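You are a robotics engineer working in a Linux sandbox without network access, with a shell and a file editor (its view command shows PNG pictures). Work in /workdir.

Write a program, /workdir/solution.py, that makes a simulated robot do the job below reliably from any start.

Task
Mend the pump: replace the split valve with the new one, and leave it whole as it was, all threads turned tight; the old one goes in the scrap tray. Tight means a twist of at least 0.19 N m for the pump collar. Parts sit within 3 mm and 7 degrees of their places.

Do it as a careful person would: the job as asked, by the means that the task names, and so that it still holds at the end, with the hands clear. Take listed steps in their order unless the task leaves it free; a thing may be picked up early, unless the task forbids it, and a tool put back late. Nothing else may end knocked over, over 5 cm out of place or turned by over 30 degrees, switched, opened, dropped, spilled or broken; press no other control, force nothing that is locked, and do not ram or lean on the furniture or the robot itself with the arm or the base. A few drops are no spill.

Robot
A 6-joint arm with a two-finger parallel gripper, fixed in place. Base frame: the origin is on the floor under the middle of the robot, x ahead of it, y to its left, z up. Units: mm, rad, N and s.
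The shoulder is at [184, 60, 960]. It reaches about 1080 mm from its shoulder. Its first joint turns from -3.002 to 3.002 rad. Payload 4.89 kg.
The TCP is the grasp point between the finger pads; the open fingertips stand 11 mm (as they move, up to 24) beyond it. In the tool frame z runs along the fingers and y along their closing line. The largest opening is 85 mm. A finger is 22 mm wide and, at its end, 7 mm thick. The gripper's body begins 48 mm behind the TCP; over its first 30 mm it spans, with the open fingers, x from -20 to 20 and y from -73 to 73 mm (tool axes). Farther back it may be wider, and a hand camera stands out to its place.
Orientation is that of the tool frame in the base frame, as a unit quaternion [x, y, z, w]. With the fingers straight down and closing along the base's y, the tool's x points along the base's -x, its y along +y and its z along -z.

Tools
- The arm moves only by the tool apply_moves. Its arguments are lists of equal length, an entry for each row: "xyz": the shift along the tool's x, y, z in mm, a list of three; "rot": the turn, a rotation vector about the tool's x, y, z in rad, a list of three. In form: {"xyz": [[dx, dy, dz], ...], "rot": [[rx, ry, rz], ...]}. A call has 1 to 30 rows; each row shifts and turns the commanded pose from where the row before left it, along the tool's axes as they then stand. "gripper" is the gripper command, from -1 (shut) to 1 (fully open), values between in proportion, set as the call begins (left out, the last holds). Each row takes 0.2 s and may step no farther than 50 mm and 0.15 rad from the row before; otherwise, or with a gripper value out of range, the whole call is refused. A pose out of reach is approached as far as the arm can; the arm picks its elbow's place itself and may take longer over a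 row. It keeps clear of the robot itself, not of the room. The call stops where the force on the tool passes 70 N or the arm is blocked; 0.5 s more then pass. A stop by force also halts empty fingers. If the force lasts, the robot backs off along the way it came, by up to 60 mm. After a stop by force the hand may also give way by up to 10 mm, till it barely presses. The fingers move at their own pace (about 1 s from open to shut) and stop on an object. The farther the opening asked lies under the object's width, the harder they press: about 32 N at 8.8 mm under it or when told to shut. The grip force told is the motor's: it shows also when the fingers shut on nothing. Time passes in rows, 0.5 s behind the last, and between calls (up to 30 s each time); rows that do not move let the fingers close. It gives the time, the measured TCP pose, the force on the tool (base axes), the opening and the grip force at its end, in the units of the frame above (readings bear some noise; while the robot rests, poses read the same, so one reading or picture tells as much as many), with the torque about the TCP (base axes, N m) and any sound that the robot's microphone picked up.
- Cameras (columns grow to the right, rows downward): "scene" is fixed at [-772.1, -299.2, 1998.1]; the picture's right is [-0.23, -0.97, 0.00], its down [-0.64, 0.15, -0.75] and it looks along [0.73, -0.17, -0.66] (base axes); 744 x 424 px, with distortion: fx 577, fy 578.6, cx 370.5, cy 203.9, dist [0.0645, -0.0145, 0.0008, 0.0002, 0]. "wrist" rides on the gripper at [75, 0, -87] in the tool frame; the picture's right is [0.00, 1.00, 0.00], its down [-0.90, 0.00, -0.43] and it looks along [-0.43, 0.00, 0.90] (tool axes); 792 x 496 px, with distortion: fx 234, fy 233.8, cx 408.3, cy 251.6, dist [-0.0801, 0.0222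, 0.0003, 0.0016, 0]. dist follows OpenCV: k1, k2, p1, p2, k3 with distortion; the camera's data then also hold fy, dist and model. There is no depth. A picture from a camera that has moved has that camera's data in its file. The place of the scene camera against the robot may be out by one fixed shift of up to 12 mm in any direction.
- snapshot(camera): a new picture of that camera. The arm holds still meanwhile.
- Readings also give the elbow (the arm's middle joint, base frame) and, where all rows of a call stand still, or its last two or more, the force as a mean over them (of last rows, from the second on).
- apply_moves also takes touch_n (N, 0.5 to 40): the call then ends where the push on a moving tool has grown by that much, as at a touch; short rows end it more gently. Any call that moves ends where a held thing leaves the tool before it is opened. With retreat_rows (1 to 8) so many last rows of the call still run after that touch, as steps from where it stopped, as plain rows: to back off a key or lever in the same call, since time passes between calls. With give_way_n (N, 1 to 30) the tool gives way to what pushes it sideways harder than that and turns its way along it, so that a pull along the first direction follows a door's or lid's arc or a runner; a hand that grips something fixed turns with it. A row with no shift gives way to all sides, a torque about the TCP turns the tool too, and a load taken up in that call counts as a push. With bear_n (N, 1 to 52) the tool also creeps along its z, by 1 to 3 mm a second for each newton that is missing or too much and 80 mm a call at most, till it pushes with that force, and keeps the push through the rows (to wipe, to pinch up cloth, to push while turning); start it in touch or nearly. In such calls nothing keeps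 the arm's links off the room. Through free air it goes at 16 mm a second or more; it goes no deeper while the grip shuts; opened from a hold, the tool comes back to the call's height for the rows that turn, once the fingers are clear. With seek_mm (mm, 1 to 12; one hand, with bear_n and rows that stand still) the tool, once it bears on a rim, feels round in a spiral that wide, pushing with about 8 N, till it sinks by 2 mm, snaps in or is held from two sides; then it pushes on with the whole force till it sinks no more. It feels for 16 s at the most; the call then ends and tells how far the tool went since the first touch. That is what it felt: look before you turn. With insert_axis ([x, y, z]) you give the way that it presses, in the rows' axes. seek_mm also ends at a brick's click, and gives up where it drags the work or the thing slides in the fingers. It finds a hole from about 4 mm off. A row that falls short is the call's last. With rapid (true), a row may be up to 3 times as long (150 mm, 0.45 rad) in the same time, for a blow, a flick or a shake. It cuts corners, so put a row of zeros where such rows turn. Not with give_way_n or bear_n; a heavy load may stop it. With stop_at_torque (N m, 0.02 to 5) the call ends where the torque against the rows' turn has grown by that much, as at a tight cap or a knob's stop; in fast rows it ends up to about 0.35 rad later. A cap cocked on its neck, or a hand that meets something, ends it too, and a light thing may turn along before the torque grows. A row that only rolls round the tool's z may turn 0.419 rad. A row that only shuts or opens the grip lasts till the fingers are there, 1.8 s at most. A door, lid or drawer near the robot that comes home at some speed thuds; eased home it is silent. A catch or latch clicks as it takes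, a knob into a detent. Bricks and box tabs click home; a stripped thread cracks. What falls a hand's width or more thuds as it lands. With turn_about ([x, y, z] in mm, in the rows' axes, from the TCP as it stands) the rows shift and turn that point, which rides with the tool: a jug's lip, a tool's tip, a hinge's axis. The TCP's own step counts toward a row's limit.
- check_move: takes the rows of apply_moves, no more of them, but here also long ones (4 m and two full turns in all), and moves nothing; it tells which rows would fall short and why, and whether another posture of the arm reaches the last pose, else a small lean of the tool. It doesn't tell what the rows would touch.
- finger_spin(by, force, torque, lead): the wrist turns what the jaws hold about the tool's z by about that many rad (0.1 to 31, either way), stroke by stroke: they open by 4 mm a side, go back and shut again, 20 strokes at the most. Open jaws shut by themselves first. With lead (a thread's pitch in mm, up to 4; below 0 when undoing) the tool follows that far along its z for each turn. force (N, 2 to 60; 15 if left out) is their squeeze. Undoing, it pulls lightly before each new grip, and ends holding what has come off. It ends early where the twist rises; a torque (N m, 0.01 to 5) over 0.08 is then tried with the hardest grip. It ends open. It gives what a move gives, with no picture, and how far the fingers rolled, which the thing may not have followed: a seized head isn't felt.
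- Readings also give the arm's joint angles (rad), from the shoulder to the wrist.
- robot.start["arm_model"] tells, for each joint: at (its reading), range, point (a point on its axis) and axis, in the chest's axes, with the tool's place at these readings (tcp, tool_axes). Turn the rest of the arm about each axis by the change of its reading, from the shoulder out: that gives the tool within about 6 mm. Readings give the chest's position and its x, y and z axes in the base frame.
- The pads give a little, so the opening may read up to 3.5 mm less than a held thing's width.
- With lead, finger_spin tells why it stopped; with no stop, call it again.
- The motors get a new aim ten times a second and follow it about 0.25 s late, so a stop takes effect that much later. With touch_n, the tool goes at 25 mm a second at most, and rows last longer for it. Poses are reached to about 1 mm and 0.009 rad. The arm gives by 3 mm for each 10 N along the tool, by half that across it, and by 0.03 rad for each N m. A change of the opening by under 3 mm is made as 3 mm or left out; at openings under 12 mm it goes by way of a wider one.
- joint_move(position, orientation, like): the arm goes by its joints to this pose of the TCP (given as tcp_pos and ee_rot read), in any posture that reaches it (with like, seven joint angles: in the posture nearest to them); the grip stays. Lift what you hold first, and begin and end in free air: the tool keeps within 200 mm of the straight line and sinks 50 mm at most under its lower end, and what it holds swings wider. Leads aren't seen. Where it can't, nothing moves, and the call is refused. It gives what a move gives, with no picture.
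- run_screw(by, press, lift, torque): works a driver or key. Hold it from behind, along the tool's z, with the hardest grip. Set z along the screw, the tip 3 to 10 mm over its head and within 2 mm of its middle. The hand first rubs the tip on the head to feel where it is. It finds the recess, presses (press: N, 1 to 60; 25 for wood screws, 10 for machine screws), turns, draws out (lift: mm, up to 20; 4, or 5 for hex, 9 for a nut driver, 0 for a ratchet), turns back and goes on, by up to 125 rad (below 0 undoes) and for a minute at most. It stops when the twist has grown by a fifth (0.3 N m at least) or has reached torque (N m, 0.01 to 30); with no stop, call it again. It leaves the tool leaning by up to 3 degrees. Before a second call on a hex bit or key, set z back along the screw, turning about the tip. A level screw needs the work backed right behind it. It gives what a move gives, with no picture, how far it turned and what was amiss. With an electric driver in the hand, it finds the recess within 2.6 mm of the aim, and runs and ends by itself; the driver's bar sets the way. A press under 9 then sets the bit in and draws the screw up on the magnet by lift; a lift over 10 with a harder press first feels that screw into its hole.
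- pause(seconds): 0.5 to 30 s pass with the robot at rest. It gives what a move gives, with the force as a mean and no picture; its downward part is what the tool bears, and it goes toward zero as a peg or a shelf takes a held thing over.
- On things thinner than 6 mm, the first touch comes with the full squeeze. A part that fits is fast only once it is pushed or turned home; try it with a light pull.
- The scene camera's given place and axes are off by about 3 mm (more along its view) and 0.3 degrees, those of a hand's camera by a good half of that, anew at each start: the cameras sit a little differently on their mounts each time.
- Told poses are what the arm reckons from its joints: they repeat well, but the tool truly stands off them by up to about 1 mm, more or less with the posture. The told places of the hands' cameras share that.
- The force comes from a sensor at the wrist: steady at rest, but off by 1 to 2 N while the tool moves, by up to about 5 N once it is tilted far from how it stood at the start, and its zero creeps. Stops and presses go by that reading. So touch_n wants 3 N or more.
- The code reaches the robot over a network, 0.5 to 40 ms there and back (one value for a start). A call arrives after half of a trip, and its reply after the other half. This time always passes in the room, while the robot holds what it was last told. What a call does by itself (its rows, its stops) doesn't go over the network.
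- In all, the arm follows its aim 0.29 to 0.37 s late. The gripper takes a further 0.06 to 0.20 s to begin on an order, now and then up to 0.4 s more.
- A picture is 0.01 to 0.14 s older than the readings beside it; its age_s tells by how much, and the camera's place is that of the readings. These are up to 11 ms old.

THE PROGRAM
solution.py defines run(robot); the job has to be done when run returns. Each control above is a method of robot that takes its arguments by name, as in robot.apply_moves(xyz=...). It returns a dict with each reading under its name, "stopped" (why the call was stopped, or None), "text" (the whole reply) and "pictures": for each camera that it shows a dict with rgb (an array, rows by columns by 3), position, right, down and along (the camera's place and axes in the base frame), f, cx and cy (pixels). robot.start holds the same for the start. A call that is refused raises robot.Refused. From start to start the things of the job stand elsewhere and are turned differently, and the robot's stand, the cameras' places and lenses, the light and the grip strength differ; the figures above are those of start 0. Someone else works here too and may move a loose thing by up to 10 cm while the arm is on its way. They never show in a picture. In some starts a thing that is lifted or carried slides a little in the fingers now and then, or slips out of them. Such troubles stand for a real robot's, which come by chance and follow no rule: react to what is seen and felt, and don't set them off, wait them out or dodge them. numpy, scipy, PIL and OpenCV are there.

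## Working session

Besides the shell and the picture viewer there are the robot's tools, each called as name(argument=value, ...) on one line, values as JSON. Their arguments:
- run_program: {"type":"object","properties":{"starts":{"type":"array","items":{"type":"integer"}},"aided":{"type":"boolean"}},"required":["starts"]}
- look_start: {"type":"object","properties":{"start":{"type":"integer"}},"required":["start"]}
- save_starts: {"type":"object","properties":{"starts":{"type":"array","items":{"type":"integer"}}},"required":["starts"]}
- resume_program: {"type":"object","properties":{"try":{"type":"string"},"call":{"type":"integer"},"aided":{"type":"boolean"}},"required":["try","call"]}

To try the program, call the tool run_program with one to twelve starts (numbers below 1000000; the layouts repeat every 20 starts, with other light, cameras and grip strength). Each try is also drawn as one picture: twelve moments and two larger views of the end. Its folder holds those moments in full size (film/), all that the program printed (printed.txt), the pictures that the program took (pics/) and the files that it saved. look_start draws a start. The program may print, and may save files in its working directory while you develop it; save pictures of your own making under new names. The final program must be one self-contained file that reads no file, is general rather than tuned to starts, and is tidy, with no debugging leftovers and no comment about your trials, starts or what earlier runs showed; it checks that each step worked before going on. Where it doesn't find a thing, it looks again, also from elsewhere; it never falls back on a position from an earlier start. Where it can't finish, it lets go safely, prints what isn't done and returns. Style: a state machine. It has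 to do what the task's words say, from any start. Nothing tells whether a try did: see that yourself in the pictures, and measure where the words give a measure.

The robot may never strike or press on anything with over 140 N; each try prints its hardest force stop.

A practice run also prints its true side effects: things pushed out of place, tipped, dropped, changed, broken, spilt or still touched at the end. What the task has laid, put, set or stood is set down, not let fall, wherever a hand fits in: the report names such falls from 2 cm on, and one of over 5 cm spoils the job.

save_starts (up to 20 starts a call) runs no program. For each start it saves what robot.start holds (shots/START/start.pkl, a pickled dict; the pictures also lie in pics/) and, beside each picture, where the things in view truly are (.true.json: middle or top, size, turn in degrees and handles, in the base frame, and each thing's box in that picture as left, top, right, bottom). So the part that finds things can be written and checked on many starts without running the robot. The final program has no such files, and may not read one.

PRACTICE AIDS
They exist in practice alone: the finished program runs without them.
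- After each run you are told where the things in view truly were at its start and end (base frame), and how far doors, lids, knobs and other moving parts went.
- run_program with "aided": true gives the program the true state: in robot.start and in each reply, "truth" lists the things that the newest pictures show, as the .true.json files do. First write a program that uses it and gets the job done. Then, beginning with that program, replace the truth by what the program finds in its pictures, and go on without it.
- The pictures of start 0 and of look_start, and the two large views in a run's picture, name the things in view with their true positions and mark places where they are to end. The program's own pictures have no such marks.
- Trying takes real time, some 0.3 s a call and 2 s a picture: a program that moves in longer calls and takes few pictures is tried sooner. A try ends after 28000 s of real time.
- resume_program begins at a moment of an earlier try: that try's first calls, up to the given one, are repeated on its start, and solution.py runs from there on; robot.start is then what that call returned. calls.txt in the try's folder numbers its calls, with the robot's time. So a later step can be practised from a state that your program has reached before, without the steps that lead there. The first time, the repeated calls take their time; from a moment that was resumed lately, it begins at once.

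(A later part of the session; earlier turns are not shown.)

View /workdir/pics/a.png

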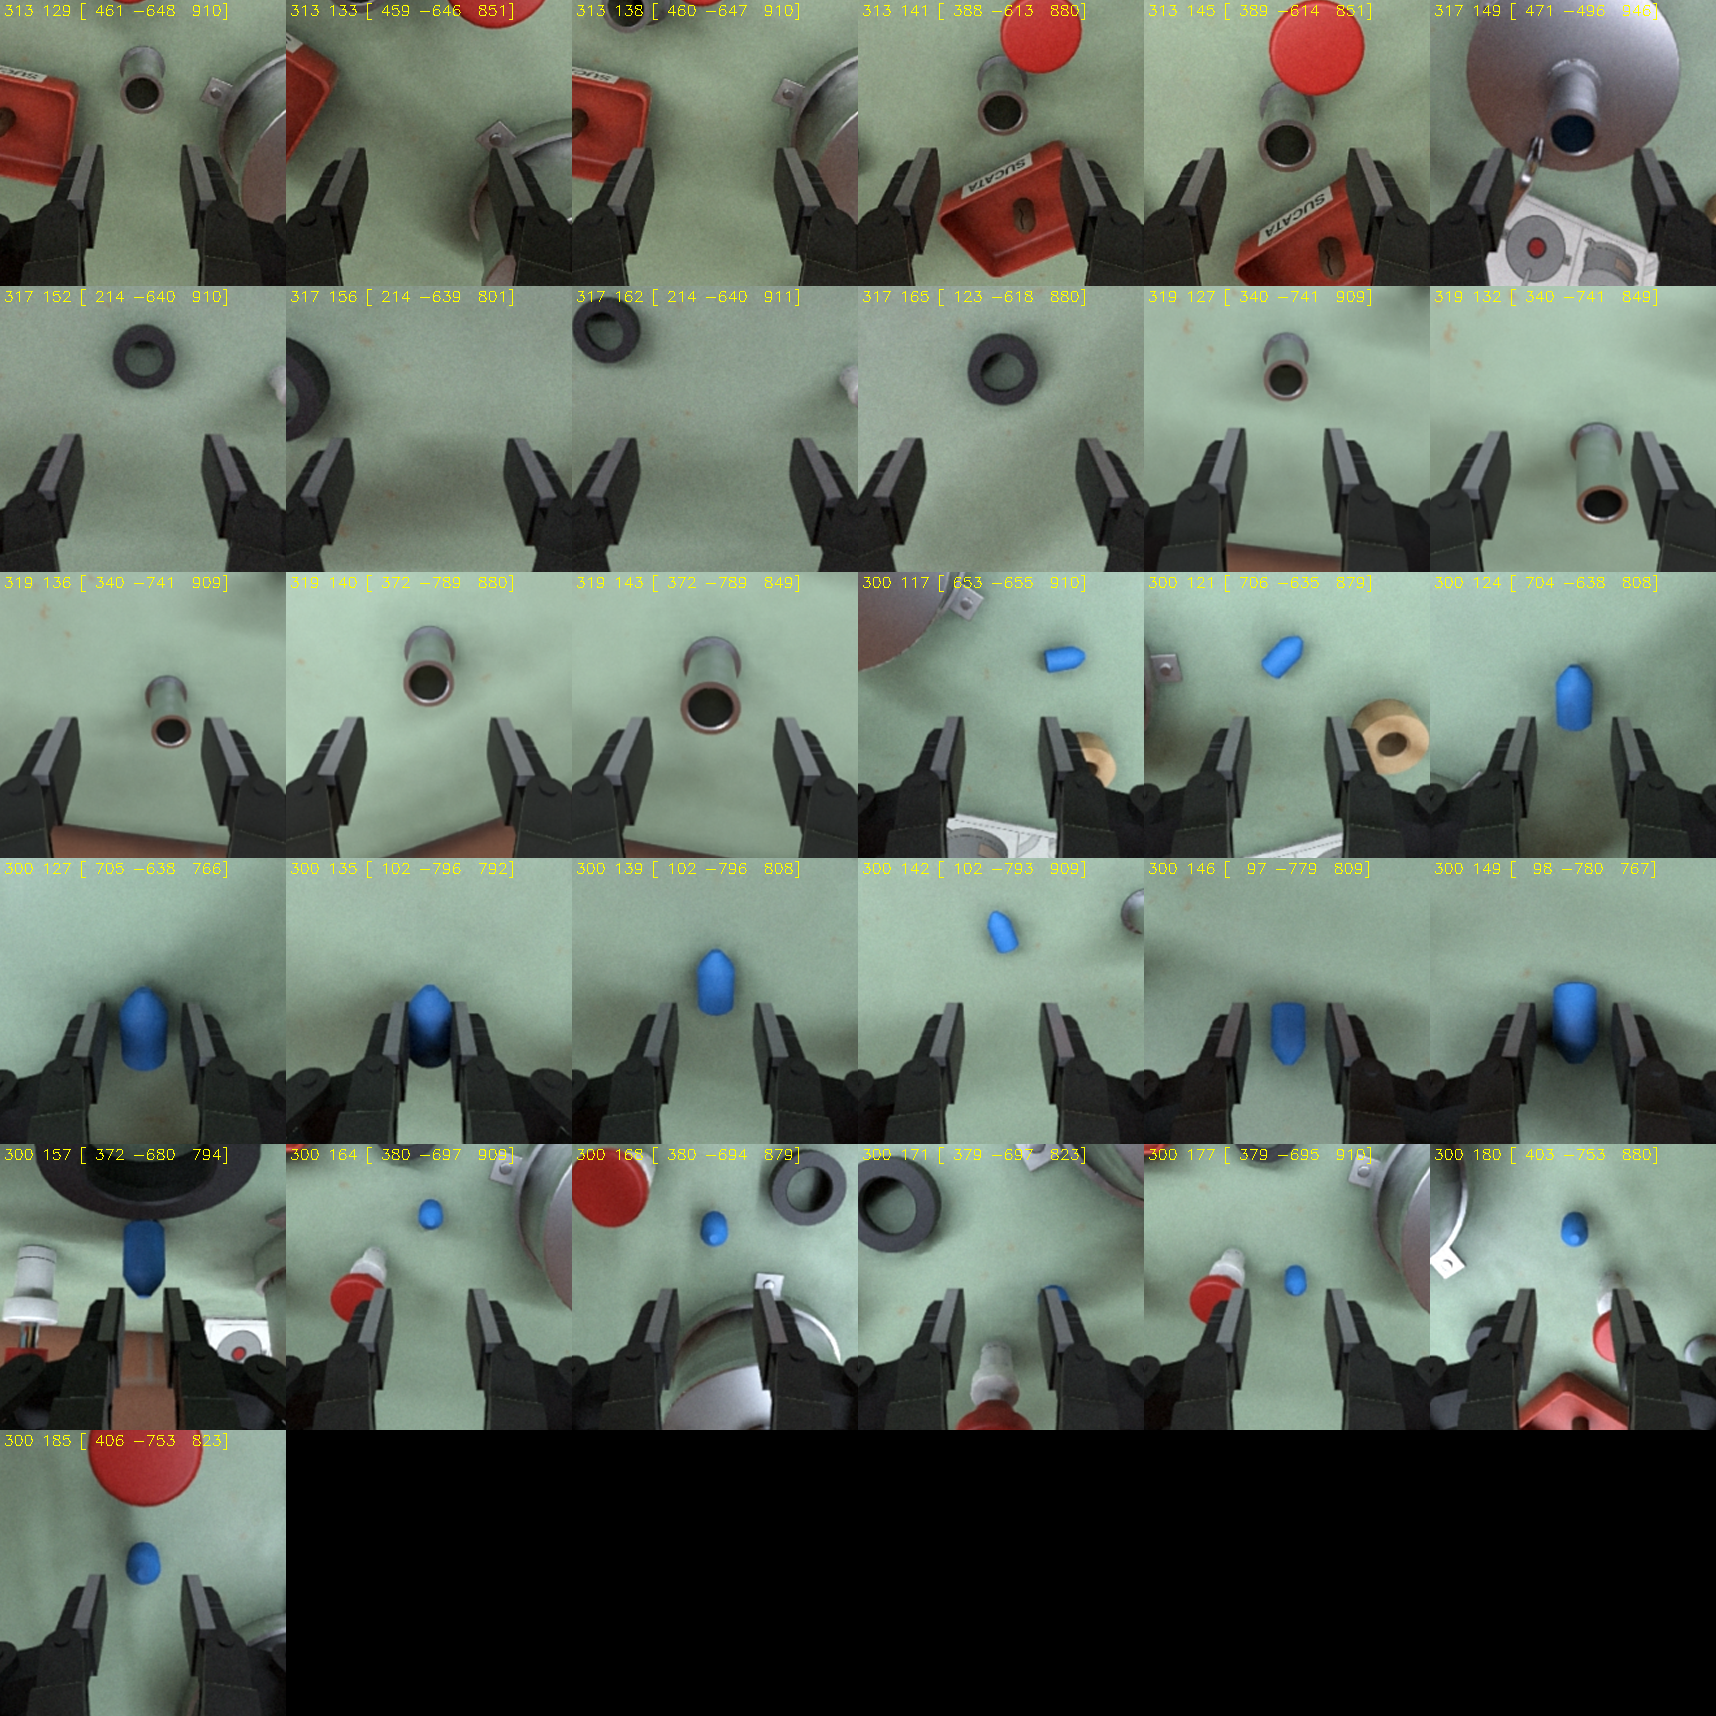

